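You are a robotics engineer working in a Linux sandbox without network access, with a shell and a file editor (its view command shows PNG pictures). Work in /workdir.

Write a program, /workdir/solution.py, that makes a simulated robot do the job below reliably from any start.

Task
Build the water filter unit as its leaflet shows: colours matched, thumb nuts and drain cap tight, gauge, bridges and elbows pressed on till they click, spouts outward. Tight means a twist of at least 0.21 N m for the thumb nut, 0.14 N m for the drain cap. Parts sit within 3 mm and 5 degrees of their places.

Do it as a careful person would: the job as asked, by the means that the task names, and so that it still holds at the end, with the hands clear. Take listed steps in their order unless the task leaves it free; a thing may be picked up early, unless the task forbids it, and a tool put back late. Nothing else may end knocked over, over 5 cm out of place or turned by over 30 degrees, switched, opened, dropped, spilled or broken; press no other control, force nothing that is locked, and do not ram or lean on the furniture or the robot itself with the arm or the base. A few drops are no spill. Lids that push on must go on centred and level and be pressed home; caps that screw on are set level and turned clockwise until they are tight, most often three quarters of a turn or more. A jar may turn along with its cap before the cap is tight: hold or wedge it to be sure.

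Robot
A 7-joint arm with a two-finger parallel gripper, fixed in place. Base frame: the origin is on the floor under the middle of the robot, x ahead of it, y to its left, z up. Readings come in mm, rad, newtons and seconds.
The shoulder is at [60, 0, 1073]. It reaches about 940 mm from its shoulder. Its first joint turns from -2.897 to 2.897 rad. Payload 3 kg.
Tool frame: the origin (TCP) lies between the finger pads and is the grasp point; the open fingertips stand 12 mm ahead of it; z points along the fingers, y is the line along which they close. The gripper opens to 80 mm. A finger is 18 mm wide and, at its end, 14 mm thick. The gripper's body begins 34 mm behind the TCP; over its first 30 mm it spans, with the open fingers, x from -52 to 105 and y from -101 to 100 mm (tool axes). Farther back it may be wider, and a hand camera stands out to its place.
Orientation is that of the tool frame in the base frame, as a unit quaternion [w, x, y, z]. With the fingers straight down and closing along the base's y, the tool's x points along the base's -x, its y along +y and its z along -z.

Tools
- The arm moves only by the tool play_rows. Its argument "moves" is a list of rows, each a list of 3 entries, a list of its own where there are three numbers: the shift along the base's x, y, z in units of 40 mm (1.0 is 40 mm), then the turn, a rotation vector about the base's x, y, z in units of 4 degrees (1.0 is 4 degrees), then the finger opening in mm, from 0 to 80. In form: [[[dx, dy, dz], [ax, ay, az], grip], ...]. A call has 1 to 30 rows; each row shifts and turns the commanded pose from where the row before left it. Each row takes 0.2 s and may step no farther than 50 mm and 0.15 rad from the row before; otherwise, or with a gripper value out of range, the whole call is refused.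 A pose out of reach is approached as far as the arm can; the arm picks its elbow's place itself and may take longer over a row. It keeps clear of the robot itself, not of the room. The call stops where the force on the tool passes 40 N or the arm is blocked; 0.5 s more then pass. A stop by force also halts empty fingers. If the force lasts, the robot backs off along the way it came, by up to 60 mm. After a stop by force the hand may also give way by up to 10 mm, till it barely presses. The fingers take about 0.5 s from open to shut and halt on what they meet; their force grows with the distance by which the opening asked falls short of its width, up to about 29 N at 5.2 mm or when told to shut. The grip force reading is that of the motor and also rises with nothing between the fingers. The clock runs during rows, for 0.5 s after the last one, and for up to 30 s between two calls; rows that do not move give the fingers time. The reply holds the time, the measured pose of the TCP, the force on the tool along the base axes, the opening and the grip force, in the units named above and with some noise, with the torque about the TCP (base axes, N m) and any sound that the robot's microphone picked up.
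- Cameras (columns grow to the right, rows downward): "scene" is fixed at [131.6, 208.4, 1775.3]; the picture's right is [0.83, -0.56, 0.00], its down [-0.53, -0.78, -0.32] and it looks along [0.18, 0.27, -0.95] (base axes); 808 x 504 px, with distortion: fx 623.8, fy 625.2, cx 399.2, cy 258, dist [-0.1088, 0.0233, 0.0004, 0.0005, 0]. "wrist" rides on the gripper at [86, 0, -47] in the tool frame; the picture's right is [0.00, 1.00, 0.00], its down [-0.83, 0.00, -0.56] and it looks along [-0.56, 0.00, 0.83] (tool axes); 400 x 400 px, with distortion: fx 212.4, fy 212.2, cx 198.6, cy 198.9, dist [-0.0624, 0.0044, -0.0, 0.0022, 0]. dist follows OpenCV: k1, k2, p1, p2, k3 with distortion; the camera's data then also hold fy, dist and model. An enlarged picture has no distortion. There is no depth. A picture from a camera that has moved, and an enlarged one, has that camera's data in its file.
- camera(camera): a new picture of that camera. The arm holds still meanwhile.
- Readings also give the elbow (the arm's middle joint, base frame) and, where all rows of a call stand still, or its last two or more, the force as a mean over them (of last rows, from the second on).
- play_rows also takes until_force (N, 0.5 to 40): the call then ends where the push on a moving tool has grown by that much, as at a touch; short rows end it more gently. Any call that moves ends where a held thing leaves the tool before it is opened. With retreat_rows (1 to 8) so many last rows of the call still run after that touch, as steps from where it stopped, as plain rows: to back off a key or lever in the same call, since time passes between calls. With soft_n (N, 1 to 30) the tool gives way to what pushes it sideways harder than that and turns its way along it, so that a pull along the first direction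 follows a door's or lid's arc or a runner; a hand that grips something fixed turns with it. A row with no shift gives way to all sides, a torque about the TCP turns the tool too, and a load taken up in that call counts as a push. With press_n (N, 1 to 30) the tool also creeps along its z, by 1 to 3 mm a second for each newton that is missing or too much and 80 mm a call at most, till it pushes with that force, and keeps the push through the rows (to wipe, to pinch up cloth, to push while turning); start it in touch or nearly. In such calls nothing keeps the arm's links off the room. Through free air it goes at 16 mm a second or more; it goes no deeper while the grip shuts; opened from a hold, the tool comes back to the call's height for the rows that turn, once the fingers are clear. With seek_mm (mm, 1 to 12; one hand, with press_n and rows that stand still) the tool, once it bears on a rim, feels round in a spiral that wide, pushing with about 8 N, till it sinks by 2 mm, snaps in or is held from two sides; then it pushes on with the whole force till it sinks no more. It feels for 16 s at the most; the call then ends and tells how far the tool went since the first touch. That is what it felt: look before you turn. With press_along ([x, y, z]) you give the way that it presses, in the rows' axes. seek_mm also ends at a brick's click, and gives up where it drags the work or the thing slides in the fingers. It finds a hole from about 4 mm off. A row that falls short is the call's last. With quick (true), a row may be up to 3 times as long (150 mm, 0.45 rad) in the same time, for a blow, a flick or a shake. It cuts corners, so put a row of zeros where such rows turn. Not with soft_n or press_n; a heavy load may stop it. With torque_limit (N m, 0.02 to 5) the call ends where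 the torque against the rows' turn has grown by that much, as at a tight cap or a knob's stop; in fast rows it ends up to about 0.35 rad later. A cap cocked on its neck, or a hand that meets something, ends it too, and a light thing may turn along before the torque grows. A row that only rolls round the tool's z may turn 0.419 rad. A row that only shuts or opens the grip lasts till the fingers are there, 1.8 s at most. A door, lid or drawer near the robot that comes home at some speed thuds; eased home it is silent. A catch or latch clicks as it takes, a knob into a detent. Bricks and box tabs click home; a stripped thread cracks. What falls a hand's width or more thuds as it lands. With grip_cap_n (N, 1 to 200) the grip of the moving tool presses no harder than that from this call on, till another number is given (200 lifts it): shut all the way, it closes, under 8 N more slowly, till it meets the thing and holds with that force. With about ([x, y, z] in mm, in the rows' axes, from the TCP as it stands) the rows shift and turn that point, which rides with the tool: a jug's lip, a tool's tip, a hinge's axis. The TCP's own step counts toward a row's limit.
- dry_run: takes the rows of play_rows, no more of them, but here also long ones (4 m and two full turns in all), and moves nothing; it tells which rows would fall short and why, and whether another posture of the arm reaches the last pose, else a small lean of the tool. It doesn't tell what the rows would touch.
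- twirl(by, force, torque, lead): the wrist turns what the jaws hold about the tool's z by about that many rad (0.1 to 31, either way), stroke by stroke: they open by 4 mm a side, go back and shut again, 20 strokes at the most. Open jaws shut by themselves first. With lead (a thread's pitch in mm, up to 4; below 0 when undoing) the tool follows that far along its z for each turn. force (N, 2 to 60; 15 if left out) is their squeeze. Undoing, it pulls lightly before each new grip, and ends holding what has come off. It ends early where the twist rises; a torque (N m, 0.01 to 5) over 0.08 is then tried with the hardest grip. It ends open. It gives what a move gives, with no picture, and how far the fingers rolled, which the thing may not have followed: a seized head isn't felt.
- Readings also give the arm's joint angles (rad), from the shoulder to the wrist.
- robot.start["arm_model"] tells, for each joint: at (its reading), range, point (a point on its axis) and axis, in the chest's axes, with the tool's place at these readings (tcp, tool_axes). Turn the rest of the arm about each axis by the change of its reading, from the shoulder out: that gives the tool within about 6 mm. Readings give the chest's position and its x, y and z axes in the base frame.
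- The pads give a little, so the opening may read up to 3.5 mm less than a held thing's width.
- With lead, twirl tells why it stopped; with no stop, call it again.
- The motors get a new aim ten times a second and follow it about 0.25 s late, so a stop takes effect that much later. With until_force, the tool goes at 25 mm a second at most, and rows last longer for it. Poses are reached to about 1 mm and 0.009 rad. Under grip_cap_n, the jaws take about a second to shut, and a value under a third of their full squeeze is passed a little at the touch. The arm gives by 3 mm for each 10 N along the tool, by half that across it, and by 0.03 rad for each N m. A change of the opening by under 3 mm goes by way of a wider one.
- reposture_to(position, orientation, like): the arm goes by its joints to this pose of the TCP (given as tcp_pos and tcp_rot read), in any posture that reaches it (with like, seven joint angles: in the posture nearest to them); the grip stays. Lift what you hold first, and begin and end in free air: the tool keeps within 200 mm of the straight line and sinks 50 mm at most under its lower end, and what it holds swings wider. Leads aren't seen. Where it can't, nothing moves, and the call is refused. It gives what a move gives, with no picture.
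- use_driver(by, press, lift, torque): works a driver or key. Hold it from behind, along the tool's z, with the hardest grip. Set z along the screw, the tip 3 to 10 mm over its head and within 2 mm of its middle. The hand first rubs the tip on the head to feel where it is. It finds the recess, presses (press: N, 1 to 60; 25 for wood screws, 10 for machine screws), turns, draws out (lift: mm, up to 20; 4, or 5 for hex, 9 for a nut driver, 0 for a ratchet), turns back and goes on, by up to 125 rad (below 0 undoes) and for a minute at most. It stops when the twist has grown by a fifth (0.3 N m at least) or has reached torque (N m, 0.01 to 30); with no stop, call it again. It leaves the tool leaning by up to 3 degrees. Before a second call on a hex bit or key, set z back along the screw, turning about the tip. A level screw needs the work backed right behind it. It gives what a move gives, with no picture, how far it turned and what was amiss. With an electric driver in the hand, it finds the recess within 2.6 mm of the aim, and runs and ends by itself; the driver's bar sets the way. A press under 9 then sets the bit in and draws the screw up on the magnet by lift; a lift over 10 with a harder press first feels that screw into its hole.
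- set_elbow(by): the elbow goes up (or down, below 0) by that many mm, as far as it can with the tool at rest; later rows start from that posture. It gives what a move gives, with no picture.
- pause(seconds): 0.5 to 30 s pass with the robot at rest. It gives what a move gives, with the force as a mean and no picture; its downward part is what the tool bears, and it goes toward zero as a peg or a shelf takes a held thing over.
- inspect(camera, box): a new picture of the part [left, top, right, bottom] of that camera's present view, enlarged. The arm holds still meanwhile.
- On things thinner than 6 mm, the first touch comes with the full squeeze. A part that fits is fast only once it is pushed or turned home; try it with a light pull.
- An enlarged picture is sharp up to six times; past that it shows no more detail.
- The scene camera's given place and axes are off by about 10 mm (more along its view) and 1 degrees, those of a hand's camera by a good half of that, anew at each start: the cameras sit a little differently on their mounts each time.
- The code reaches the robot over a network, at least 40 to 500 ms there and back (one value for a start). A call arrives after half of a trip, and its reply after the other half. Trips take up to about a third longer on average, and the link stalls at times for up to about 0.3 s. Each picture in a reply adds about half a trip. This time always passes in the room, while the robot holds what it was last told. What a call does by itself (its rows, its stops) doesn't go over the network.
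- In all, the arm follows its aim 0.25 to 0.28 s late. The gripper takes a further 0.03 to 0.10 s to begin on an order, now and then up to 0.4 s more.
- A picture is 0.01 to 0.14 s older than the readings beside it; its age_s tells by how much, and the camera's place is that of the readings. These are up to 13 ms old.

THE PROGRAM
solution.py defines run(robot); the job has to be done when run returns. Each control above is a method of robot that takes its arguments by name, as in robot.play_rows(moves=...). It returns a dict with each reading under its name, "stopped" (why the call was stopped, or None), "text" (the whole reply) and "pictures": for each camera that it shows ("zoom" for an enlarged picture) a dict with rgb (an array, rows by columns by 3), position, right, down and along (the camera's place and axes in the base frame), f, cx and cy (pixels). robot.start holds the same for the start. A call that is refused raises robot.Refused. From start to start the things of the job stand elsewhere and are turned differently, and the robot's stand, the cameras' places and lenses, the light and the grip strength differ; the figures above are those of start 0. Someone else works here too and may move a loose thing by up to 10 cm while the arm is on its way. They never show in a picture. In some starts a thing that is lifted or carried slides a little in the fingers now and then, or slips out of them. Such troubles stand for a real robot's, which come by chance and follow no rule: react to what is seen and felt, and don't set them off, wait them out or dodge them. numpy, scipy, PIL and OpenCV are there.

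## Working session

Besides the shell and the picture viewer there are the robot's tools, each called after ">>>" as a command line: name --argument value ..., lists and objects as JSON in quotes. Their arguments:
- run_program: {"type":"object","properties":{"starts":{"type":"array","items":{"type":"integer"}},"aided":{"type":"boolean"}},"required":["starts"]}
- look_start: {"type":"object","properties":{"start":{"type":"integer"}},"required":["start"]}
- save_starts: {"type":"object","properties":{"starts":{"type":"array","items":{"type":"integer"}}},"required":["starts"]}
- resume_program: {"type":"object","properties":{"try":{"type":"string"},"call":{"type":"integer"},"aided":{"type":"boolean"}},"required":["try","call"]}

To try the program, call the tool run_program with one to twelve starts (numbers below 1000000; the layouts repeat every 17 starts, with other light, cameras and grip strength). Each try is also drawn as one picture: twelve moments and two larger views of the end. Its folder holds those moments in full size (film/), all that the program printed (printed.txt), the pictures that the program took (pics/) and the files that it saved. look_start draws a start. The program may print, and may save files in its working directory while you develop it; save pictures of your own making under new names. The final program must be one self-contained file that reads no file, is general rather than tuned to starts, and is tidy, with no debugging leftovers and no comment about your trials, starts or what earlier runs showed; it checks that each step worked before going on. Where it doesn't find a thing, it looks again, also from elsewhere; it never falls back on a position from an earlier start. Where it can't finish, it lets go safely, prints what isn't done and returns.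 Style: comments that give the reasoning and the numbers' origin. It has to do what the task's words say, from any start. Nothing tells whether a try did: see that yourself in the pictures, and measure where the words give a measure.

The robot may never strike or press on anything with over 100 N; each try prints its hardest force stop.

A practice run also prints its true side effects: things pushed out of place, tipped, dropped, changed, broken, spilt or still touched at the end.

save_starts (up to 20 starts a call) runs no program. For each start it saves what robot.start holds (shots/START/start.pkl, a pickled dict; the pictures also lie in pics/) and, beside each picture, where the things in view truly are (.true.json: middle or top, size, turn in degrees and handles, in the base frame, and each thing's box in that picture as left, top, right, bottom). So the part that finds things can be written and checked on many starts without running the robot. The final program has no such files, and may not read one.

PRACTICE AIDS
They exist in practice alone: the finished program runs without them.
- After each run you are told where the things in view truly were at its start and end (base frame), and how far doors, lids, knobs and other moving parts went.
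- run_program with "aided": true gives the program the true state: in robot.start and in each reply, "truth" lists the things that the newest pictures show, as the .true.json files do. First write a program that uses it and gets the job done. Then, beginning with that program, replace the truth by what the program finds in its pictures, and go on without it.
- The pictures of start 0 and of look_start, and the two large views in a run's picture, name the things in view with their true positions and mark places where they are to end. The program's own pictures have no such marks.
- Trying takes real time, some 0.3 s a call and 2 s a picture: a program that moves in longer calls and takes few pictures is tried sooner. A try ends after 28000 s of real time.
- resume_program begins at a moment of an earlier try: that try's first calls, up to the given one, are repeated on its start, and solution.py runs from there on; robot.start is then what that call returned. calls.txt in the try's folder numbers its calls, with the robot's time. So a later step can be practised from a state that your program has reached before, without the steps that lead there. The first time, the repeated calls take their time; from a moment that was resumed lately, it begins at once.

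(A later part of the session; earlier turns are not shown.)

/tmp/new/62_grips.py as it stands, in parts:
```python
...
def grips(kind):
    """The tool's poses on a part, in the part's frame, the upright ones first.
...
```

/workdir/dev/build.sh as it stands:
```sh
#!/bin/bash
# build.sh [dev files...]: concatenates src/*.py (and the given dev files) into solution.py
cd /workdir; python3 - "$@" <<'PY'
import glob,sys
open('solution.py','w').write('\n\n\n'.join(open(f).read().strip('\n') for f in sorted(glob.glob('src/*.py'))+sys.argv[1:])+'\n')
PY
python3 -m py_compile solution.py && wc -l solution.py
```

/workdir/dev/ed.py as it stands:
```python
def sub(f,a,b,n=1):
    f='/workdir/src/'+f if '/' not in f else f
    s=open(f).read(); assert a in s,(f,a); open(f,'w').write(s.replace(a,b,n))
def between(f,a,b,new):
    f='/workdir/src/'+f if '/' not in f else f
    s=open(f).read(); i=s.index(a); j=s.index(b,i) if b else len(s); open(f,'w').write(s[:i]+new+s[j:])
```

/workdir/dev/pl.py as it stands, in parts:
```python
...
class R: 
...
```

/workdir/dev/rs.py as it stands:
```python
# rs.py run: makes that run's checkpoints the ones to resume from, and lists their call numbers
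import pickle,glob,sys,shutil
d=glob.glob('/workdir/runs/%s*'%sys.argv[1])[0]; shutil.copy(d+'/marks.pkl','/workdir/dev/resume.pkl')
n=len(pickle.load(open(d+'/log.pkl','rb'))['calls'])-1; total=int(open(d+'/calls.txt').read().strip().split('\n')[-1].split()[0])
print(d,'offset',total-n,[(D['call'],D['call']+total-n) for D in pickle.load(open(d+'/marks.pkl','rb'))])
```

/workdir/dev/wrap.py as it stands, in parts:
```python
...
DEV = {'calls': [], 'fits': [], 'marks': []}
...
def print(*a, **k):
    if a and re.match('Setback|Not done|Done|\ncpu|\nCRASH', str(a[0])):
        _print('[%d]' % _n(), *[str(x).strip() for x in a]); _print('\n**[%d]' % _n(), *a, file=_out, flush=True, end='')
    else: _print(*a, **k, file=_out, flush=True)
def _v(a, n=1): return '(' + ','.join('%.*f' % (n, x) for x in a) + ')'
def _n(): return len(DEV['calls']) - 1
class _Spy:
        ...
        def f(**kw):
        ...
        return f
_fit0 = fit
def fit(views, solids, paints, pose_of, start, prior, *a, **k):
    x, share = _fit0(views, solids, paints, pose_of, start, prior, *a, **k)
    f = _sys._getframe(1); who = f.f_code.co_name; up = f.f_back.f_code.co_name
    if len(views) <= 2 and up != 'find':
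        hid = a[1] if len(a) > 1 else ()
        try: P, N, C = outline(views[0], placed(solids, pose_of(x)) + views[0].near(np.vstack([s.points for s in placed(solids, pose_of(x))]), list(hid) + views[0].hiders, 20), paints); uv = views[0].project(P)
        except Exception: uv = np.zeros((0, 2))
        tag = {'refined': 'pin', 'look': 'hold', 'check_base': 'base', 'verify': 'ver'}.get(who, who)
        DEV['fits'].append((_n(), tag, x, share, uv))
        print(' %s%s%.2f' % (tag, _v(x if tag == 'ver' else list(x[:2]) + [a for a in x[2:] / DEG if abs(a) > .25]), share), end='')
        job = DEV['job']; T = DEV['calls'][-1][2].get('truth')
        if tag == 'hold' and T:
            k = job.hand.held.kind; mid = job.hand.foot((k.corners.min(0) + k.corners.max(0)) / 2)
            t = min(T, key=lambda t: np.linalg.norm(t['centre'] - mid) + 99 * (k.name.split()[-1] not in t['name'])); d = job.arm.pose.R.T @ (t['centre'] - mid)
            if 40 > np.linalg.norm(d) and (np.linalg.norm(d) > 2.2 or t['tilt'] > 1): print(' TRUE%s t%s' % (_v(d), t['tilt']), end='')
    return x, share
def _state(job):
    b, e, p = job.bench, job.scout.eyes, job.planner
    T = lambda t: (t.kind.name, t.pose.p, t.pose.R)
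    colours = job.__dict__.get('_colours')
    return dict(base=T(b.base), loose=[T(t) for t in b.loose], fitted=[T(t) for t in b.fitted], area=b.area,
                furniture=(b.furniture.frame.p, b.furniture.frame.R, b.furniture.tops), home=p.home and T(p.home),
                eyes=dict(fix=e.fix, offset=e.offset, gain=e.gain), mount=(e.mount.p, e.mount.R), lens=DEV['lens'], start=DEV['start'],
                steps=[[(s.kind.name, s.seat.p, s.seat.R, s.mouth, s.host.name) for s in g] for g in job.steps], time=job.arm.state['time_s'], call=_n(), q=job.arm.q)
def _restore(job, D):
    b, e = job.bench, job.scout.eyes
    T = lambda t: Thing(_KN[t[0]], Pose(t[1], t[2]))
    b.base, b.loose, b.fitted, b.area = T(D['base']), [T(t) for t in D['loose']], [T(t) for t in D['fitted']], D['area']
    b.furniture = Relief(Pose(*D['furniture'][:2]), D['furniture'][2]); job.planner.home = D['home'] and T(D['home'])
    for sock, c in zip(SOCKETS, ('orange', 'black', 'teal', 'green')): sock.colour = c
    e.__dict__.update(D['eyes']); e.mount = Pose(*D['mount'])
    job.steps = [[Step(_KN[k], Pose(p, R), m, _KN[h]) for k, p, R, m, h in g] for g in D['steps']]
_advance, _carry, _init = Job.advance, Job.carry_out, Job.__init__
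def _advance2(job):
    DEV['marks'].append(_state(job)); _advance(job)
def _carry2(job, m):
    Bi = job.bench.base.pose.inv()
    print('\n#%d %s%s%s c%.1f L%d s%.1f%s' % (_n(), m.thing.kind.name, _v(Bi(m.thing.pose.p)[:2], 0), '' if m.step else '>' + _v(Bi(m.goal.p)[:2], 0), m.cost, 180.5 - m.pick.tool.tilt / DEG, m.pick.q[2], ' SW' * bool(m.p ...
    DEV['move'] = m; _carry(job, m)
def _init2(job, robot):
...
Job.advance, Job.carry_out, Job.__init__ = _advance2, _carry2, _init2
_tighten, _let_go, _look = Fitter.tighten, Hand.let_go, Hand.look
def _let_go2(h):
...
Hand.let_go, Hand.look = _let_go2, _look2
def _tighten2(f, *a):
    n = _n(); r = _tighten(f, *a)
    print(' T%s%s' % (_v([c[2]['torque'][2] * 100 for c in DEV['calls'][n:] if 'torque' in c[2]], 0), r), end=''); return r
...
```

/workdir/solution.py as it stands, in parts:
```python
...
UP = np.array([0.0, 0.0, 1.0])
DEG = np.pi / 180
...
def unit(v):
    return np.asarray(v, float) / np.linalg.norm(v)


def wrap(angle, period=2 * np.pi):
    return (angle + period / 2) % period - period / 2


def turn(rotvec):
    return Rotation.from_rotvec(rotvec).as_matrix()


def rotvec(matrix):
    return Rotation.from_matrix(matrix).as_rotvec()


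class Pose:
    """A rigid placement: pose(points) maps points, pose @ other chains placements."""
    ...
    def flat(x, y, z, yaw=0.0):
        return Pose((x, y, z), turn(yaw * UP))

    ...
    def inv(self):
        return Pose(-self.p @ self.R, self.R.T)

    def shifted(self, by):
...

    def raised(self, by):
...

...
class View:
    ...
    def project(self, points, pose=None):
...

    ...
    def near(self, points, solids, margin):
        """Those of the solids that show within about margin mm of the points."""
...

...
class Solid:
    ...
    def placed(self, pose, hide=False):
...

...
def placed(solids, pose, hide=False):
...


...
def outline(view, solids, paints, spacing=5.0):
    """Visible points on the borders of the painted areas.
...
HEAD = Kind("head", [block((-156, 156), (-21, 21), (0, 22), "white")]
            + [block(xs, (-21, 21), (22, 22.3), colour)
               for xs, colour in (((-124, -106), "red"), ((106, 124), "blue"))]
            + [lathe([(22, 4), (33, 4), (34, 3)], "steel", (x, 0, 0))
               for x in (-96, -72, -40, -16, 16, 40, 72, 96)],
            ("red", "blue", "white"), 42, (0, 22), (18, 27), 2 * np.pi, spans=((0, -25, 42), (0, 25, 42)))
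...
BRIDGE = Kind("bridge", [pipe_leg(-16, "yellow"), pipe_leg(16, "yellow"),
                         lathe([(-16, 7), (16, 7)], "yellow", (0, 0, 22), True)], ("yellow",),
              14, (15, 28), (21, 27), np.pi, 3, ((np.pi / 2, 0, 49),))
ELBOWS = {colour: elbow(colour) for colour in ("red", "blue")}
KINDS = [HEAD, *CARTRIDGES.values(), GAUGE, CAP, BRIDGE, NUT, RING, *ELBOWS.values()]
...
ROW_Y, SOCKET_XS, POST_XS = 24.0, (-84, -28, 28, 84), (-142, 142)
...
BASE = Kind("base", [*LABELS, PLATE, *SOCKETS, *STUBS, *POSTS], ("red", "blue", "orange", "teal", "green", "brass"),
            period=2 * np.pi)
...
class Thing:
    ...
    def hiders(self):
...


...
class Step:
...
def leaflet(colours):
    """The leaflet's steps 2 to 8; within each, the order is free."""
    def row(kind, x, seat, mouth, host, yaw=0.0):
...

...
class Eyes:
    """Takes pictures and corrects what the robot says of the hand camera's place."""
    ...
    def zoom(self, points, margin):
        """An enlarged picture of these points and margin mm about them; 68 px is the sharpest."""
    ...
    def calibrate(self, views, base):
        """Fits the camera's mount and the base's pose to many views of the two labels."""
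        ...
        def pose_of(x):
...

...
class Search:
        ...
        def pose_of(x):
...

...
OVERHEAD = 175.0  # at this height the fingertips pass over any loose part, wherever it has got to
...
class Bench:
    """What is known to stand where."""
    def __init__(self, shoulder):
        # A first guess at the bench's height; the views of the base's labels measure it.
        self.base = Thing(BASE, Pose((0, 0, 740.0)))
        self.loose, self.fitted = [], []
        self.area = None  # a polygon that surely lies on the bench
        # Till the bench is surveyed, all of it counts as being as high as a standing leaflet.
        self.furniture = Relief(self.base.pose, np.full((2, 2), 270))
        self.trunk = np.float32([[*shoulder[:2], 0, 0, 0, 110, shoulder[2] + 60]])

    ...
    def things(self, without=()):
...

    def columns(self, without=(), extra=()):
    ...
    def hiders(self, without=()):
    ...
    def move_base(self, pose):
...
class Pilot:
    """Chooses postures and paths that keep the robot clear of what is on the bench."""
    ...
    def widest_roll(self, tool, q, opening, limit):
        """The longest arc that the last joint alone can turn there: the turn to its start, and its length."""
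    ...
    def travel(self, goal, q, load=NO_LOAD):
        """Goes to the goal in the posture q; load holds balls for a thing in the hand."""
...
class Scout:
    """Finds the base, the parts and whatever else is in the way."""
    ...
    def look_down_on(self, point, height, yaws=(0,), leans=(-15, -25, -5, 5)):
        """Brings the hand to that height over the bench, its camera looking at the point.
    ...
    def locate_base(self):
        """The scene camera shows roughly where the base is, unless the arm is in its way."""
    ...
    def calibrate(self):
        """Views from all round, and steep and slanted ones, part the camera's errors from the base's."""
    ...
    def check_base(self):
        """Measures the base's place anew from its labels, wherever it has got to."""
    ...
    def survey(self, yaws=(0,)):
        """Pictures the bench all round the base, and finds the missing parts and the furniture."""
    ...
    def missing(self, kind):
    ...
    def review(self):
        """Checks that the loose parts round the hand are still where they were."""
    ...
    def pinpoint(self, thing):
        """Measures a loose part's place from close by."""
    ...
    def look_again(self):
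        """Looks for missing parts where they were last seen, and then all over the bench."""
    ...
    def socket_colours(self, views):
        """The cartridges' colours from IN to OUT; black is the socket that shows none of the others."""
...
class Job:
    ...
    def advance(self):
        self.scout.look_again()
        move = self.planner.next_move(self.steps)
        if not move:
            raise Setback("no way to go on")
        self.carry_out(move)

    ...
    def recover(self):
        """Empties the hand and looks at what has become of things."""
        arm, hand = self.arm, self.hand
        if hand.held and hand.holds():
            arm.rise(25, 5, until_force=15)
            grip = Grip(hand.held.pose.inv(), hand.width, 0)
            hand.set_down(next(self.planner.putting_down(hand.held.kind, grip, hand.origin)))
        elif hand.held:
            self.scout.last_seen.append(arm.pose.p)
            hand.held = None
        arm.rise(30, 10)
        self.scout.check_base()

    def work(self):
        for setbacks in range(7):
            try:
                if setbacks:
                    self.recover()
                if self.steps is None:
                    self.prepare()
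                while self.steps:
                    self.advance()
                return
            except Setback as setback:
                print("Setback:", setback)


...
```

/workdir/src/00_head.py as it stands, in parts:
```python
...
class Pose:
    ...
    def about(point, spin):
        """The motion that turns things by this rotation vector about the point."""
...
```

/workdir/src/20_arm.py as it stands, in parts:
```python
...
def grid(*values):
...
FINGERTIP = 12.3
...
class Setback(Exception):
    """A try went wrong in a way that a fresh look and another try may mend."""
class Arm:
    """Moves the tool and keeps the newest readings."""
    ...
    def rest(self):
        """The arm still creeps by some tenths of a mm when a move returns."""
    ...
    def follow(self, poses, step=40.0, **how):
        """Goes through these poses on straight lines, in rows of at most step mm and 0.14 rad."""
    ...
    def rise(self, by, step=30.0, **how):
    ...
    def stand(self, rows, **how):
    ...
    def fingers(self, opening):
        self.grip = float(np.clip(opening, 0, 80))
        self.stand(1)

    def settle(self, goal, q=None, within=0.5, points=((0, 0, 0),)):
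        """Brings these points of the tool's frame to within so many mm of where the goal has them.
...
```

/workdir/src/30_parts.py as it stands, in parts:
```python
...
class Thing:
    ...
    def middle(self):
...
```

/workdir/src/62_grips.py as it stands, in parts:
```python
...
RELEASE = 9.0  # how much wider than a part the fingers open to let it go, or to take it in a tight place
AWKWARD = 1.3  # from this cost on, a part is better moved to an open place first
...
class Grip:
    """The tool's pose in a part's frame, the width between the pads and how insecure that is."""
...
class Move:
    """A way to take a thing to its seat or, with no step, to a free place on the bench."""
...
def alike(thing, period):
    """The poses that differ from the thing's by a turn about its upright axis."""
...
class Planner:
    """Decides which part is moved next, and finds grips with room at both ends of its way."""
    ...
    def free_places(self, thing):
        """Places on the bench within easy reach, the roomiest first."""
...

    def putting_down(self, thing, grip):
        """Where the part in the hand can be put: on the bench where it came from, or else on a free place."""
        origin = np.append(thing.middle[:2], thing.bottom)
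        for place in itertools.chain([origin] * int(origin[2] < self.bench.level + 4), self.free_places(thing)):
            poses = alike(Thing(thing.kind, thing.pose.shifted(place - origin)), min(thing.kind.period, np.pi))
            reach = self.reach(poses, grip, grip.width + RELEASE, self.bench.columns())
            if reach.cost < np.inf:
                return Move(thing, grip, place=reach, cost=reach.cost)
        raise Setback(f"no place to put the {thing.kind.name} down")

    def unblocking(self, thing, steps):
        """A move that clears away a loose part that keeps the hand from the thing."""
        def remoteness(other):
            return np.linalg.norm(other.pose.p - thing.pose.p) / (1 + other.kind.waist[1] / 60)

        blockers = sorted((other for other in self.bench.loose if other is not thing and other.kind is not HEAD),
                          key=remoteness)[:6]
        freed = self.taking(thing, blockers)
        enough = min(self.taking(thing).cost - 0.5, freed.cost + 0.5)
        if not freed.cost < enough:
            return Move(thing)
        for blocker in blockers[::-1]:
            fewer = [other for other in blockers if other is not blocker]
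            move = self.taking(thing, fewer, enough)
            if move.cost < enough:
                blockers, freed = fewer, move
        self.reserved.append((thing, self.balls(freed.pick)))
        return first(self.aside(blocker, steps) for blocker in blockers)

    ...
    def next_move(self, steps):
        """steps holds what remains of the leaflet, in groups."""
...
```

```bash
cd /workdir && cat > src/72_hands.py <<'EOF'
# ---------------------------------------------------------------- handling the parts

class Hand:
    """Takes a part, keeps track of how it sits in the fingers, and sets it down."""

    def __init__(self, scout):
        self.scout, self.pilot = scout, scout.pilot
        self.arm, self.eyes, self.bench = scout.arm, scout.eyes, scout.bench
        self.held = None    # a Thing, placed in the tool's frame
        self.origin = None  # the same part where it was taken from
        self.width = 0

    @property
    def load(self):
        """Balls round what is held."""
        corners = self.held.corners if self.held else np.zeros((0, 3))
        return np.append(corners, np.full((len(corners), 1), 2), 1)

    @property
    def carried(self):
        return Thing(self.held.kind, self.arm.pose @ self.held.pose)

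    def holds(self):
        """Whether the fingers are shut on something; a ring's 7.8 mm may read as 4.3."""
        return self.arm.grip == 0 and self.arm.width > 3

    def check_holds(self):
        if not self.holds():
            raise Setback(f"the {self.held.kind.name} slipped out")

    def come_over(self, tool, q, height):
        """Comes to a pose that much higher than the tool's, or to one over all loose parts."""
        lowest = np.min(self.load[:, :3] @ tool.R[2], initial=-FINGERTIP)
        self.pilot.travel(tool.raised(max(height, self.bench.level + OVERHEAD - tool.p[2] - lowest)), q, self.load)

    def lower(self, goal, q, *settling):
        """Goes down to the goal, feeling for anything in the way."""
        over = Pose((*goal.p[:2], self.arm.pose.p[2]), goal.R)
        if not (self.arm.follow([over, goal.raised(2)], 15, until_force=3.5) and self.arm.settle(goal, q, *settling)):
            raise Setback("something was in the way")

    def grasp(self, move):
        arm, thing, pick = self.arm, move.thing, move.pick
        # Of the poses in which the part looks the same, this is the one that the grip refers to.
        hold = move.grip.pose @ Pose((0, pick.sweep, 0))
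        thing.pose = pick.tool @ hold.inv()
        # The fingers spread only where the plan has room for that.
        arm.fingers(min(arm.grip, pick.opening))
        self.come_over(pick.tool, pick.q, 50)
        arm.fingers(pick.opening)
        self.scout.review()
        if thing.kind is not BASE:
            # The last look is taken with the fingertips just over the part.
            self.lower(pick.tool.raised(max(thing.top - pick.tool.p[2] + 20, 5)), pick.q, 1.5)
            self.scout.pinpoint(thing)
        self.lower(thing.pose @ hold, pick.q, 0.8)
        arm.fingers(0)
        # The pads give by up to 3.5 mm.
        if not -4.5 < arm.width - move.grip.width < 2:
            arm.fingers(pick.opening)
            raise Setback(f"the fingers missed the {thing.kind.name}")
        self.width = arm.width

    def take(self, move):
        arm, thing = self.arm, move.thing
        self.grasp(move)
        arm.rest()
        # Shutting has centred the part between the pads, and squared it with them.
        grip = thing.pose @ move.grip.pose
        side = arm.pose.R[:, 1] * [1, 1, 0]
        twist = rotvec(arm.pose.R @ grip.R.T)[2]
        squared = Pose(grip.p + side * (side @ (arm.pose.p - grip.p)), turn(twist * UP) @ grip.R)
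        self.origin = Thing(thing.kind, squared @ move.grip.pose.inv())
        self.bench.loose.remove(thing)
        self.held = Thing(thing.kind, arm.pose.inv() @ self.origin.pose)
        # A slow start lets the part settle in the pads. The heaviest weighs 2.2 N.
        if not (arm.rise(10, 5, until_force=9) and self.holds()):
            raise Setback(f"the {thing.kind.name} didn't come up")

    def check_hold(self):
        """Follows a part that has slid in the pads: mostly downward, hardly across or round their axis."""
        self.check_holds()
        kind, held = self.held.kind, self.held.pose
        view = self.eyes.zoom(self.carried.corners, 12)
        down = unit(-view.tool.R[2] * [1, 0, 1])
        # A slide along the line of sight doesn't show.
        if abs(unit(self.held.middle - self.eyes.mount.p) @ down) > 0.85:
            return

        def slid(x):
            across = np.cross([0, 1, 0], down)
            return Pose(x[0] * across + x[1] * down, turn([0, x[2], 0])) @ held @ Pose.flat(0, 0, 0, x[3])

        # An elbow can turn in the pads, which shows if its spout is on the camera's side.
        prior = [0.5, 3, 0.02, 0.05 * (kind in ELBOWS.values() and held.R[0, 0] > 0.5)]
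        x, share = max((fit([view], kind.solids, kind.paints, lambda x: view.tool @ slid(x), [0, start, 0, 0], prior,
                            (3, 1.5, 1, 0.8), self.bench.hiders()) for start in (0, 4, 8, 12, -4)),
                       key=lambda found: found[1] - 0.012 * abs(found[0][1]))
        # The picture tells a slide to about 2 mm and 3 degrees; the grasp itself is known better than that.
        moved = share > 0.5 and (abs(x[1]) > 2.6 or abs(x[2]) > 3.5 * DEG)
        self.held.pose = slid(x * [moved, moved, moved, share > 0.6])

    def open(self):
        self.arm.fingers(self.width + RELEASE + 1.5)

    def let_go(self):
        """Opens and rises clear of the part; gives it as it was let go."""
        thing, self.held = self.carried, None
        self.open()
        self.arm.rise(max(thing.top - self.arm.pose.p[2] + 22, 5), 8)
        return thing

    def touch_down(self):
        """Lowers the held part, feeling for the bench or whatever else is under it, and lets go."""
        self.arm.rise(min(self.bench.level + 14 - self.carried.bottom, 0), 5, until_force=2)
        if not self.arm.state["stopped"]:
            self.arm.rise(-22, 1, until_force=2)
        return self.let_go()

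    def set_down(self, move):
        """Puts the held part on the bench."""
        goal, q = move.goal, move.place.q
        self.come_over(move.place.tool, q, 30)
        self.scout.review(self.carried.hiders)
        self.check_hold()
        # An unseen slide may have let the part down by 12 mm.
        self.lower(goal.raised(14) @ self.held.pose.inv(), q, 1.5)
        thing = self.touch_down()
        if move.thing.stands:
            self.bench.loose.append(Thing(thing.kind, Pose.flat(*thing.pose.p[:2], self.bench.level, thing.pose.yaw)))
        else:
            self.scout.unsure.append(thing.middle)

    def back_off(self):
        """Draws back from whatever went wrong. What is stuck is left there, what is gone will be looked for."""
        arm, unsure = self.arm, self.scout.unsure
        # Under 10 N, even a weak grip doesn't slide off.
        free = arm.rise(35, 4, until_force=9)
        if self.held and not self.holds():
            # A drop is noticed late, so the part may lie anywhere along its way.
            unsure += list(np.linspace(self.origin.middle, arm.pose.p, 3))
            self.held = None
        elif self.held and not free:
            unsure.append(self.let_go().middle)

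    def slide(self, move):
        """Slides the base along the bench by one of its sockets."""
        arm, bench = self.arm, self.bench
        self.grasp(move)
        grip = arm.pose.inv() @ bench.base.pose
        arm.follow([arm.pose.shifted(move.place.tool.p - move.pick.tool.p)], 5, until_force=15)
        pose = arm.pose @ grip
        bench.move_base(Pose.flat(*pose.p[:2], bench.level, pose.yaw))
        self.open()
        arm.rise(40, 10)
        self.scout.check_base()


class Fitter:
    """Puts the held part on its seat and makes it fast."""

    def __init__(self, hand):
        self.hand, self.scout, self.pilot = hand, hand.scout, hand.pilot
        self.arm, self.eyes, self.bench = hand.arm, hand.eyes, hand.bench
        self.flaws = []  # what is on its seat, but not as it should be

    def aim(self, step, seat):
        """The seat as a close look at what carries it shows it."""
        bench = self.bench
        host = next(thing for thing in bench.things() if thing.kind is step.host)
        mouth = seat.p + (bench.level + step.mouth - seat.p[2]) * UP
        view = self.eyes.zoom(mouth, 50)

        def shift(x):
            return Pose.about(mouth, x[2] * UP).shifted([x[0], x[1], 0])

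        x, share = fit([view], host.kind.solids, host.kind.paints, lambda x: shift(x) @ host.pose, np.zeros(3),
                       [1.5, 1.5, 0.003], (3, 1.5, 0.8, 0.6), bench.hiders([host]) + self.hand.carried.hiders)
        if share < 0.33 or np.linalg.norm(x[:2]) > 4:
            raise Setback(f"the {step.kind.name}'s seat isn't where it was")
        return shift(x) @ seat if share > 0.55 else seat

    def fit(self, move):
        hand, step, seat, q = self.hand, move.step, move.goal, move.place.q
        kind, depth = step.kind, step.mouth - step.seat.p[2]
        if kind.twist:
            start, stroke = self.pilot.widest_roll(move.place.tool, q, move.place.opening, max(move.place.cost, 0.5))
            seat, q = seat @ Pose.flat(0, 0, 0, -start), q + start * np.eye(7)[6]
        hand.come_over(seat @ hand.held.pose.inv(), q, depth + 30)
        hand.lower(seat.raised(depth + 28) @ hand.held.pose.inv(), q, 1.5)
        hand.check_hold()
        if kind is not HEAD:
            seat = self.aim(step, seat)
        holes = hand.held.pose(grid({HEAD: POST_XS, BRIDGE: (-16, 16)}.get(kind, 0), 0, 0))
        hand.lower(seat.raised(depth + 3) @ hand.held.pose.inv(), q, 0.6, holes)
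        clicks = self.arm.clicks
        self.enter(kind, seat, depth)
        if kind.twist:
            self.screw(kind, seat, q, stroke)
        elif step.clicks:
            self.snap(kind, seat, clicks)
        else:
            self.push(kind, seat)
        tool, thing = self.arm.pose, Thing(kind, seat)
        hand.let_go()
        self.bench.fitted.append(thing)
        if kind in ELBOWS.values():
            self.align(thing, tool, q)
        elif not (kind.twist or step.clicks):
            self.verify(thing)

    def short(self, seat):
        return self.hand.carried.pose.p[2] - seat.p[2]

    def stuck(self, seat, height):
        """Whether the part is more than that over its seat, even if it has slid in the pads."""
        if self.short(seat) > height:
            self.hand.check_hold()
        return self.short(seat) > height

    def press(self, force, rows, **how):
        self.arm.stand(rows, press_n=force, press_along=[0, 0, -1], **how)
        self.hand.check_holds()

    def enter(self, kind, seat, depth):
        """Gets the part's hole over its peg, or its foot into its socket."""
        # A light press goes by about 2 mm a row; a hard one would go faster, and land with a knock.
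        self.press(4, 5 + int(np.clip(self.short(seat) / 1.7, 0, 25)))
        for _ in range(2):
            if self.short(seat) > depth - 3.5:
                self.press(6 if kind.twist else 9, 10, seek_mm=4)
        if self.stuck(seat, depth - 3):
            raise Setback(f"the {kind.name} didn't find its seat")

    def push(self, kind, seat):
        for force in (7, 7, 10, 13, 16):
            self.press(force, 7)
            if self.short(seat) < 1.5:
                return
        if self.stuck(seat, 5):
            raise Setback(f"the {kind.name} stuck {self.short(seat):.0f} mm over its seat")

    def resists(self):
        """Whether the part stays put under a light pull."""
        self.press(1, 5)
        return not self.arm.rise(4, 0.5, until_force=5) and self.hand.holds()

    def snap(self, kind, seat, clicks):
        """A firm push follows the click, and grows while there is none."""
        for force in (9, 13, 18):
            self.press(force, 7)
            if self.arm.clicks > clicks:
                return
        # The microphone may have missed it.
        if self.stuck(seat, 2) or not self.resists():
            raise Setback(f"the {kind.name} didn't click")

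    def verify(self, thing):
        """Parts that neither click nor get tight are seen to sit on their seats, if need be from another side."""
        for yaw in (None, 0, 70, -70):
            if yaw is None or self.scout.look_down_on(thing.middle, 290, [yaw], (0, -10)):
                x, share = fit([self.eyes.zoom(thing.corners, 12)], thing.kind.solids, thing.kind.paints,
                               thing.pose.shifted, np.zeros(3), [0.7, 0.7, 5], (4, 2, 1, 0.8),
                               self.bench.hiders([thing]))
                if share > 0.42 and x[2] < 3:
                    return
        self.bench.fitted.remove(thing)
        self.scout.unsure.append(thing.middle)
        raise Setback(f"the {thing.kind.name} doesn't sit on its seat")

    def align(self, thing, tool, q):
        """An elbow turns on its nipple, so one whose spout is seen to be askew is taken again and turned."""
        for _ in range(3):
            x, share = fit([self.eyes.zoom(thing.corners, 12)], thing.kind.solids, thing.kind.paints,
                           lambda x: thing.pose @ Pose.flat(*x), np.zeros(4), [1, 1, 1, 0.3], (5, 3, 1.5, 0.8),
                           self.bench.hiders([thing]))
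            # Half of the 5 degrees allowed is left for the picture's error.
            if share < 0.6 or abs(x[3]) < 2.5 * DEG:
                return
            self.hand.lower(tool, q, 0.8)
            self.arm.fingers(0)
            self.roll(thing.pose.p, x[3], 2 * DEG, torque_limit=0.2)
            self.hand.open()
            self.arm.follow([tool.raised(32)], 8)
        self.flaws.append(f"the {thing.kind.name} may point askew")

    def roll(self, axis, angle, pace, **how):
        """Turns the hand clockwise about the upright through axis, by pace rad a row."""
        tool, rows = self.arm.pose, int(abs(angle) / pace) + 1
        return self.arm.follow([Pose.about(axis, -angle * (i + 1) / rows * UP) @ tool for i in range(rows)], **how)

    def screw(self, kind, seat, q, stroke):
        arm, hand, twists = self.arm, self.hand, []
        regrip = Pose(seat.p + (kind.grips[0] + 1) * UP, (seat @ hand.held.pose.inv()).R)

        def turned():
            # The last joint does most of the roll, so it tells which turn the hand is in.
            rolled = arm.q[6] - q[6]
            return rolled + wrap(rotvec(regrip.R @ arm.pose.R.T)[2] - rolled)

        # A nut takes six turns, the cap three.
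        for _ in range(int(20 * np.pi / stroke) + 3):
            free = self.roll(seat.p, stroke - turned(), 0.13, press_n=2, torque_limit=0.1)
            if not free and self.tighten(kind, seat, stroke - turned(), twists):
                return
            hand.open()
            self.roll(seat.p, -turned(), 0.13)
            arm.settle(regrip, q, 1)
            arm.fingers(0)
            hand.check_holds()
        if not self.resists():
            raise Setback(f"the {kind.name} didn't take its thread")
        self.flaws.append(f"a {kind.name} didn't get tight")

    def tighten(self, kind, seat, room, twists):
        """Turns on in small steps till the twist is well over the one asked for; twists gathers the excess."""
        for _ in range(int(min(room, 60 * DEG) / (2.5 * DEG))):
            self.roll(seat.p, 2.5 * DEG, 1.3 * DEG)
            twists.append(self.arm.state["torque"][2] - kind.twist)
            # Readings scatter by 0.03 N m; from about 0.4 N m on, the base turns along.
            if twists[-1] > 0.16 or np.sum(np.greater(twists, 0.08)) > 1:
                return True
        # A weak grip skips over the flutes before that.
        return len(twists) >= 24 and np.percentile(twists[-24:], 75) > 0.03
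EOF
cat > src/80_job.py <<'EOF'
# ---------------------------------------------------------------- the job

# How much may go by without a part being fitted: a move counts 1, a setback 4, a dead end 14.
PATIENCE = 45


class Job:
    def __init__(self, robot):
        self.robot, self.arm = robot, Arm(robot)
        self.bench = Bench(self.arm.chain.shoulder)
        self.pilot = Pilot(self.arm, self.bench)
        self.scout, self.planner = Scout(Eyes(robot, self.arm), self.pilot), Planner(self.pilot)
        self.hand = Hand(self.scout)
        self.fitter = Fitter(self.hand)
        self.steps, self.patience = None, PATIENCE

    def prepare(self):
        self.scout.locate_base()
        self.scout.calibrate()
        self.steps = leaflet(self.scout.socket_colours(self.scout.survey()))
        self.scout.look_again()

    def advance(self):
        self.patience -= 1
        move = self.planner.next_move(self.steps)
        if not move:
            self.patience -= 9
            self.scout.look_again(all_over=True)
            raise Setback("no way to go on")
        self.carry_out(move)
        if self.scout.unsure:
            self.scout.look_again()

    def carry_out(self, move):
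        hand, reach = self.hand, move.pick
        try:
            if move.thing is self.bench.base:
                return hand.slide(move)
            if not hand.held:
                hand.take(move)
            reach = move.place
            if not move.step:
                return hand.set_down(move)
            self.fitter.fit(move)
        except Setback:
            self.pilot.spurned.append(reach.tool)
            self.scout.unsure.append(move.thing.middle)
            raise
        self.patience = PATIENCE
        self.steps[0].remove(move.step)
        group_done = not self.steps[0]
        self.steps = [group for group in self.steps if group]
        # Tightening may turn the base.
        if group_done or move.step.kind.twist:
            self.scout.check_base()

    def recover(self):
        """Empties the hand and looks at what has become of things."""
        hand = self.hand
        self.planner.checked.clear()
        hand.back_off()
        if hand.held:
            move = self.planner.putting_down(hand.origin, Grip(hand.held.pose.inv(), hand.width, 0))
            self.carry_out(move)
            self.scout.unsure.append(move.goal.p)
        if self.steps is not None:
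            self.scout.check_base()
            self.scout.look_again()

    def work(self):
        shaken = False
        while self.steps != [] and self.patience > 0:
            try:
                if shaken:
                    self.recover()
                shaken = False
                self.advance() if self.steps else self.prepare()
            except (Setback, self.robot.Refused) as setback:
                print("Setback:", setback)
                self.patience, shaken = self.patience - 4, True

    def leave(self):
        """Lets go of what is still held, lifts the hand clear and tells what isn't done."""
        self.hand.back_off()
        if self.hand.held:
            self.hand.touch_down()
        self.arm.rise(max(self.bench.level + 300 - self.arm.pose.p[2], 0))
        left = ["all of it"] if self.steps is None else [step.kind.name for group in self.steps for step in group]
        left += self.fitter.flaws
        print("Not done: " + ", ".join(left) if left else "Done: the filter unit is built.")


def run(robot):
    job = Job(robot)
    job.work()
    job.leave()
EOF
python3 - <<'EOF'
exec(open('/workdir/dev/ed.py').read())
between('62_grips.py','    def putting_down(','    def unblocking(','''    def putting_down(self, thing, grip):
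        """Where the part in the hand can be put: on the bench where it came from, or else on a free place."""
        origin = np.append(thing.middle[:2], thing.bottom)
        for place in itertools.chain([origin] * int(origin[2] < self.bench.level + 4), self.free_places(thing)):
            poses = alike(Thing(thing.kind, thing.pose.shifted(place - origin)), min(thing.kind.period, np.pi))
            reach = self.reach(poses, grip, grip.width + RELEASE, self.bench.columns())
            if reach.cost < AWKWARD and all(np.linalg.norm(reach.tool.p - pose.p) > 25 for pose in self.pilot.spurned):
                return Move(thing, grip, reach, reach, reach.cost)
        raise Setback(f"no place to put the {thing.kind.name} down")

''')
sub('20_arm.py','''        self.grip = float(np.clip(opening, 0, 80))
        self.stand(1)
''','''        before, self.grip = self.grip, float(np.clip(opening, 0, 80))
        if self.grip != before:
            self.stand(1)
''')
EOF
python3 - <<'EOF'
import re
s=open('/workdir/dev/wrap.py').read()
a=s.index("_fit0 = fit"); b=s.index("def _state(job)")
s=s[:a]+'''_fit0 = fit
def fit(views, solids, paints, pose_of, start, prior, *a, **k):
    x, share = _fit0(views, solids, paints, pose_of, start, prior, *a, **k)
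    names = []; f = _sys._getframe(1)
    while f and len(names) < 4: names.append(f.f_code.co_name); f = f.f_back
    who = 'hold' if 'check_hold' in names else 'exam' if 'examined' in names else names[0]
    if len(views) <= 3 and 'find' not in names:
        hid = a[1] if len(a) > 1 else ()
        try: P, N, C = outline(views[0], placed(solids, pose_of(x)) + views[0].near(np.vstack([s.points for s in placed(solids, pose_of(x))]), list(hid) + views[0].hiders, 20), paints); uv = views[0].project(P)
        except Exception: uv = np.zeros((0, 2))
        tag = {'refined': 'pin', 'check_base': 'base', 'verify': 'ver'}.get(who, who)
        if tag == 'hold': DEV['hold'].append((_n(), tag, x, share, uv))
        elif tag != 'exam':
            DEV['fits'].append((_n(), tag, x, share, uv))
            print(' %s%s%.2f' % (tag, _v(x if tag == 'ver' else list(x[:2]) + [a for a in x[-1:] / DEG if abs(a) > .25]), share), end='')
    return x, share
def _truth(thing, T):
    mid = thing.middle
    t = min(T, key=lambda t: np.linalg.norm(t['centre'] - mid) + 99 * (thing.kind.name.split()[-1] not in t['name']))
    return t, t['centre'] - mid
_T = lambda t: (t.kind.name, t.pose.p, t.pose.R)
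_check_hold = Hand.check_hold
def _check_hold2(h):
    DEV['hold'] = []; before = h.held.pose; was = _T(h.held); _check_hold(h)
    DEV.setdefault('holds', []).append((_n(), was, [_T(t) for t in h.bench.things()], 'check_hold'))
    if DEV['hold']:
        r = max(DEV['hold'], key=lambda r: r[3] - .012 * abs(r[2][1])); DEV['fits'].append(r); x = r[2]
        print(' hold%s%.2f%s' % (_v([x[0], x[1]] + [a for a in x[2:] / DEG if a]), r[3], '*APPLIED' * bool(np.abs(before.p - h.held.pose.p).max() > .5)), end='')
    else: print(' hold-skip', end='')
    T = DEV['calls'][-1][2].get('truth')
    if T:
        t, d = _truth(h.carried, T)
        if 40 > np.linalg.norm(d) and (np.linalg.norm(d) > 2.2 or abs(t['tilt'] - h.carried.pose.tilt / DEG) > 1.5): print(' TRUE%s t%s' % (_v(d), t['tilt']), end='')
Hand.check_hold = _check_hold2
_examined = Scout.examined
def _examined2(s, rough):
    r = _examined(s, rough); Bi = s.bench.base.pose.inv(); T = DEV['calls'][-1][2].get('truth')
    print('\\n  #%d exam %s%s t%.0f ->' % (_n(), rough.kind.name, _v(Bi(rough.middle), 0), rough.pose.tilt / DEG), *['%s t%.0f' % (_v(Bi(t.middle), 0), t.pose.tilt / DEG) for t in r], end='')
    if T:
        t, d = _truth((r + [rough])[0], T); print(' TRUE%s t%s' % (_v(d), t['tilt']), end='')
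    return r
Scout.examined = _examined2
_survey = Scout.survey
def _survey2(s, *a, **k):
    r = _survey(s, *a, **k); print('\\n#%d survey' % _n(), a, 'missing', [k.name for k in KINDS if s.missing(k)], end=''); return r
Scout.survey = _survey2
'''+s[b:]
a=s.index("_tighten, _let_go, _look ="); b=s.index("def _tighten2")
s=s[:a]+'''_tighten, _let_go = Fitter.tighten, Hand.let_go
def _let_go2(h):
    m = DEV['move']
    if m.step and 'fit' == _sys._getframe(1).f_code.co_name: print(' end%s' % _v(h.bench.base.pose.R.T @ (h.carried.pose.p - _sys._getframe(1).f_locals['seat'].p)), end='')
    return _let_go(h)
Hand.let_go = _let_go2
'''+s[b:]
s=s.replace("print('\\n#%d %s%s%s c%.1f L%d s%.1f%s' % (_n(), m.thing.kind.name,","print('\\n#%d %s%s%s c%.1f L%d s%.1f%s' % (_n(), m.thing.kind.name + ' FALLEN' * (not m.thing.stands),")
open('/workdir/dev/wrap.py','w').write(s)
EOF
dev/build.sh dev/wrap.py; python3 -m pyflakes solution.py 2>/dev/null | head; export OMP_NUM_THREADS=1; (timeout 550 python3 dev/pl.py 0 1 2 3 4 5 6 7 > /tmp/a.txt 2>&1 &) ; timeout 550 python3 dev/pl.py 8 9 10 11 12 13 14 15 16 > /tmp/b.txt 2>&1; cat /tmp/a.txt /tmp/b.txt
```

```text
2451 solution.py
0; 54s; brid(20,142)>(180,-104) 0.0+0.0; brid(-74,144)>(-254,60) 0.5+0.0 L20 s0.4; nut(92,122)>(-164,-194) 0.0+0.2 L20; ring(-222,117)>(90,165) 0.5+0.1 s-0.8
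1; 25s; nut(178,158)>(135,-120) 0.1+0.1 L20; nut(228,234)>(-285,-90) 0.2+0.1 L20; head(-73,-112) 1.3+0.0
2; 115s; nut(197,-2)>(-74,-195) 1.2+0.0 SW; cart(252,82)>(-75,135) 0.0+0.0; nut(214,144)>(255,0) 0.4+0.1 L20; cart(66,121)>(-150,-105) 0.0+0.0; cart(-75,135)>(-270,-89) 0.0+0.0; base(0,0)>(-45,0) 0.0+0.0; gaug(227,234)>(240,90) 0.9+0.3 L50 SW; base(-45,0)>(0,0) 0.0+0.0; cap(5,101) 0.5+0.5 s0.4
3; 29s; nut(268,99)>(-60,-195) 0.3+0.2 L20
4; 118s; brid(-86,130)>(-270,-15) 0.2+0.2 L20; cart(229,89)>(-255,-120) 0.0+0.0; nut(293,136)>(29,-210) 0.7+0.1 L30; cart(77,138)>(-330,-75) 0.0+0.0; elbo(163,142)>(-270,30) 1.1+0.1 L20 s-0.4
5; 85s; brid(-16,140)>(-105,-179) 0.9+0.0 L10; nut(61,131)>(194,-194) 0.4+0.0 L10; cart(266,41)>(-285,90) 0.0+0.1 L20; cart(261,103)>(-45,120) 0.2+0.0 L30; cart(-228,37)>(119,-179) 0.0+0.0; ring(-257,-56)>(254,-75) 0.0+0.0; cart(-45,120)>(-164,-164) 0.0+0.0; base(0,0)>(-100,0) 0.0+0.0; nut(159,100)>(-249,-105) 0.2+0.1 L40; base(-100,0)>(0,0) 0.0+0.0; head(-29,-106) 0.8+0.0 SW
6; 32s; cart(198,118)>(-300,-105) 0.0+0.0; elbo(187,47)>(-135,-210) 0.7+0.2 L50
8; 103s; cart(186,165)>(269,-90) 0.1+0.0 L20; cart(240,59)>(-284,-14) 0.0+0.0; nut(148,96)>(45,-194) 1.1+0.0 L10 s-1.2; cart(269,-90)>(45,120) 0.0+0.0; elbo(212,-8)>(269,-90) 0.3+0.0; nut(268,-11)>(-29,-194) 0.2+0.0 s0.4; cart(45,120)>(-89,-194) 0.0+0.0; base(0,0)>(100,0) 0.0+0.0; cap(255,162)>(25,105) 1.6+0.4 L30 SW; base(100,0)>(0,0) 0.0+0.0
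9; 146s; cart(242,-17)>(60,-209) 0.0+0.0; cart(36,136)>(-254,-134) 0.1+0.0; nut(102,95)>(239,-29) 0.6+0.0 s-0.4; cart(-225,55)>(-179,-164) 0.0+0.0; cart(-313,9)>(-59,-179) 0.0+0.0; brid(-239,-29)>(-314,-14) 0.0+0.3 L10; base(0,0)>(-99,0) 0.0+0.0; gaug(219,72)>(-324,-59) 0.0+0.1 L20; base(-99,0)>(0,0) 0.0+0.0; base(0,0)>(-99,0) 0.0+0.0; base(-99,0)>(0,0) 0.0+0.0; **STUCK nut(211,150)
10; 129s; cart(-200,45)>(-120,-195) 0.1+0.0 L10; brid(-310,54)>(-300,0) 0.0+0.0; cart(45,127)>(-269,60) 0.0+0.0; elbo(102,98)>(0,-180) 0.6+0.0 L10; cart(219,252)>(-15,135) 0.9+0.0 L30; cap(194,180)>(-269,-45) 1.4+0.1 L10 s-1.2 SW; head(-39,-107) 1.1+0.0; nut(215,7) 1.3+0.0 s0.4 SW
11; 37s; cap(-96,162)>(45,-195) 0.4+0.0 L30; cart(131,108)>(-284,74) 0.0+0.0; brid(49,121)>(210,-90) 0.3+0.0
12; 55s; cap(96,132)>(-285,-14) 1.0+0.0 L10; nut(-60,126)>(0,-210) 0.8+0.0 L20 s0.8; elbo(28,120)>(134,-180) 0.1+0.0; cart(-200,108)>(-240,-90) 0.0+0.0; brid(-298,102)>(-285,75) 0.0+0.0; ring(-108,101)>(-134,-194) 0.8+0.0 L20; head(-15,-109) 1.1+0.1
13; 20s; cap(228,92)>(-195,-165) 0.4+0.0 L30; ring(-32,104)>(-30,-210) 0.2+0.0 L10 s0.4
14; 35s; cap(6,117)>(30,-180) 0.6+0.0 L10; nut(137,108)>(-225,-45) 0.7+0.0 L20; elbo(229,-16)>(-165,-180) 0.3+0.1 L20
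```

```bash
cd /workdir && export OMP_NUM_THREADS=1; (timeout 550 python3 dev/pl.py 7 > /tmp/a.txt 2>&1 &) ; timeout 550 python3 dev/pl.py 15 16 > /tmp/b.txt 2>&1; sleep 20; cat /tmp/a.txt /tmp/b.txt; grep -h "^#" runs/024_start9/dev.txt | cut -c1-60 | head -30
```

```text
15; 46s; nut(248,43)>(254,-75) 0.1+0.0 L30; cart(160,125)>(-225,-45) 0.1+0.0 L10; nut(215,-17)>(209,-90) 0.0+0.0; elbo(245,96)>(209,-30) 0.6+0.4 L30 s0.4
16; 26s; base(0,0)>(0,-24) 0.0+0.0; ring(-56,102)>(-44,-189) 0.8+0.0 L10 s-0.8; base(0,-24)>(0,0) 0.0+0.0; ring(-263,186) 0.9+0.0 L20 SW
#116 teal cartridge(242,-18)>(60,-210) c0.3 L0 s0.0
#137 teal cartridge(242,-17)>(60,-210) c0.3 L0 s0.0 pin(-0.3
#162 orange cartridge(37,137)>(-255,-135) c0.5 L0 s0.0 pin(-
#189 thumb nut(102,96)>(240,-30) c0.8 L0 s-0.4 pin(-1.0,0.9)
#216 green cartridge(-225,55)>(-180,-165) c0.3 L0 s0.0 pin(-
#242 black cartridge(-314,9)>(-60,-180) c0.3 L0 s0.0 pin(0.0
#267 bridge(-239,-29)>(-315,-15) c0.3 L10 s0.0 pin(0.0,0.0)0
#292 bridge(-220,48)>(-315,-15) c0.6 L0 s-0.4 pin(0.1,-0.7,-
#318 base(0,0)>(-100,0) c0.0 L0 s0.0 base(0.1,0.0)0.93
#337 gauge(224,73)>(-315,-60) c1.0 L30 s0.0 pin(0.5,-0.2)0.9
#364 thumb nut(217,150)>(-195,105) c4.8 L50 s0.8 SW pin(-0.1
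#393 gauge(-314,-60) c0.1 L10 s0.0 pin(-0.8,-0.3)0.79 hold(1
#427 drain cap(205,-112) c0.6 L0 s0.0 pin(-0.6,1.7)0.87 hold
#557 black cartridge(-56,-179) c0.0 L0 s0.0 pin(-0.1,-0.3)0.
#589 teal cartridge(64,-209) c0.0 L10 s0.0 pin(-0.2,0.2)0.73
#621 green cartridge(-175,-164) c0.3 L0 s0.0 pin(1.1,0.5)0.8
#655 orange cartridge(-250,-134) c0.4 L0 s0.0 pin(-0.1,-0.3)
#697 seal ring(-112,-203) c0.1 L0 s0.0 pin(0.1,0.7)0.83 hold
#733 seal ring(-333,-106) c0.1 L0 s0.0 pin(-0.5,1.4)0.93 hol
#769 seal ring(-258,111) c0.1 L0 s0.0 pin(0.6,2.7)0.90 hold(
#802 seal ring(-181,-97) c0.1 L0 s0.0 pin(0.0,-0.0)0.93 hold
#841 head(12,-108) c1.0 L0 s0.0 SW pin(-0.7,0.7)0.86 hold(-0
#882 thumb nut(245,-29) c0.1 L0 s0.0 pin(0.3,-0.2)0.91 hold(
#981 thumb nut(-197,104) c0.9 L0 s-0.8 SW pin(3.3,-0.8)0.93 
#1077 bridge(190,-204) c0.0 L0 s0.0 pin(1.0,0.5,-0.4)0.89 ho
#1107 bridge(-311,-16) c0.0 L0 s0.0 pin(-0.5,0.0,-0.4)0.85 h
#1141 bridge(259,-149) c0.0 L0 s0.0 pin(0.0,1.4,-0.6)0.86 ho
#1180 red elbow(-28,-222) c0.0 L0 s0.0 pin(2.5,-0.8,0.3)0.78
#1214 blue elbow(260,-72) c0.1 L0 s0.0 pin(0.4,1.4,2.8)0.58
#1232 blue elbow(258,-86) c0.1 L0 s0.0 pin(2.3,2.6,-0.4)0.57
```

```bash
cd /workdir && cat /tmp/a.txt; python3 dev/rs.py 024_start9; cat > dev/x_elbow.py <<'EOF'
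_snap = Fitter.snap
_lower = Hand.lower
def _lower2(h, goal, q, *s):
    if h.held and h.held.kind in ELBOWS.values() and len(s) == 2:
        foot = goal @ h.held.pose
        goal = Pose.about(foot.p, 12 * DEG * UP) @ goal
        h.held.pose = h.held.pose @ Pose.flat(0, 0, 0, -12 * DEG)
    return _lower(h, goal, q, *s)
Hand.lower = _lower2
EOF
dev/build.sh dev/wrap.py dev/x_elbow.py
```

```text
/workdir/runs/024_start9 offset 0 [(116, 116), (129, 129), (162, 162), (189, 189), (216, 216), (242, 242), (267, 267), (284, 284), (318, 318), (337, 337), (364, 364), (393, 393), (427, 427), (557, 557), (589, 589), (621, 621), (655, 655), (697, 697), (733, 733), (769, 769), (802, 802), (841, 841), (882, 882), (981, 981), (1077, 1077), (1107, 1107), (1141, 1141), (1180, 1180), (1214, 1214), (1232, 1232), (1249, 1249), (1266, 1266), (1283, 1283)]
2462 solution.py
```

>>> resume_program --try "024_start9" --call 1180 --aided true

```text
start 9: the program ran to its end; ended at 2552 s after 216 calls; force stops 1, the hardest at 40 N; side effects: none; picture: runs/025_start9/film.png
truly, at the start (base frame, mm): filter base middle [605.0, 364.0, 841.0], turned -45.0 degrees; sediment cartridge middle [725.0, 434.0, 814.0], turned 170.0 degrees; carbon cartridge middle [390.0, 592.0, 814.0], turned -130.0 degrees; membrane cartridge middle [762.0, 181.0, 814.0], turned -62.0 degrees; mineral cartridge middle [485.0, 562.0, 814.0], turned 54.0 degrees; seal ring middle [378.0, 302.0, 744.0], turned 165.0 degrees; seal ring middle [404.0, 427.0, 744.0], turned 42.0 degrees; seal ring middle [498.0, 629.0, 744.0], turned 134.0 degrees; seal ring middle [290.0, 529.0, 744.0], turned 90.0 degrees; filter head middle [532.0, 282.0, 757.0], turned -49.0 degrees; pressure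 gauge middle [812.0, 261.0, 754.0], turned -37.0 degrees; drain cap middle [667.0, 143.0, 749.0], turned -44.0 degrees; thumb nut middle [861.0, 321.0, 748.0], turned 110.0 degrees; thumb nut middle [744.0, 360.0, 748.0], turned 45.0 degrees; bridge pipe middle [415.0, 512.0, 755.0], turned -164.0 degrees; bridge pipe middle [591.0, 88.0, 755.0], turned -111.0 degrees
truly, at the end (base frame, mm): filter base middle [601.0, 366.0, 841.0], turned -45.0 degrees; sediment cartridge middle [559.0, 443.0, 840.0], turned 90.0 degrees; carbon cartridge middle [599.0, 402.0, 840.0], turned -155.0 degrees; membrane cartridge middle [637.0, 363.0, 840.0], turned -153.0 degrees; mineral cartridge middle [677.0, 323.0, 840.0], turned 9.0 degrees; filter head middle [618.0, 382.0, 921.0], turned -45.0 degrees; drain cap middle [618.0, 302.0, 775.0], turned -129.0 degrees; thumb nut middle [718.0, 282.0, 934.0], turned -154.0 degrees; thumb nut middle [518.0, 484.0, 934.0], turned -147.0 degrees; bridge pipe middle [415.0, 512.0, 755.0], turned -164.0 degrees; bridge pipe middle [578.0, 422.0, 943.0], turned -45.0 degrees; bridge pipe middle [657.0, 343.0, 942.0], turned 135.0 degrees; inlet elbow middle [545.0, 456.0, 943.0], turned -45.0 degrees; outlet elbow middle [690.0, 309.0, 941.0], turned -46.0 degrees; filter leaflet middle [798.0, 614.0, 873.0], turned -37.0 degrees
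[9] Setback: the blue elbow stands otherwise than it seemed
[37] Setback: the blue elbow stands otherwise than it seemed
[98] Setback: no clear way there
[118] Setback: no clear way there
[147] Setback: the blue elbow stands otherwise than it seemed
[216] Done: the filter unit is built.
[216] cpu 28 s, calls 217, pictures 58
```

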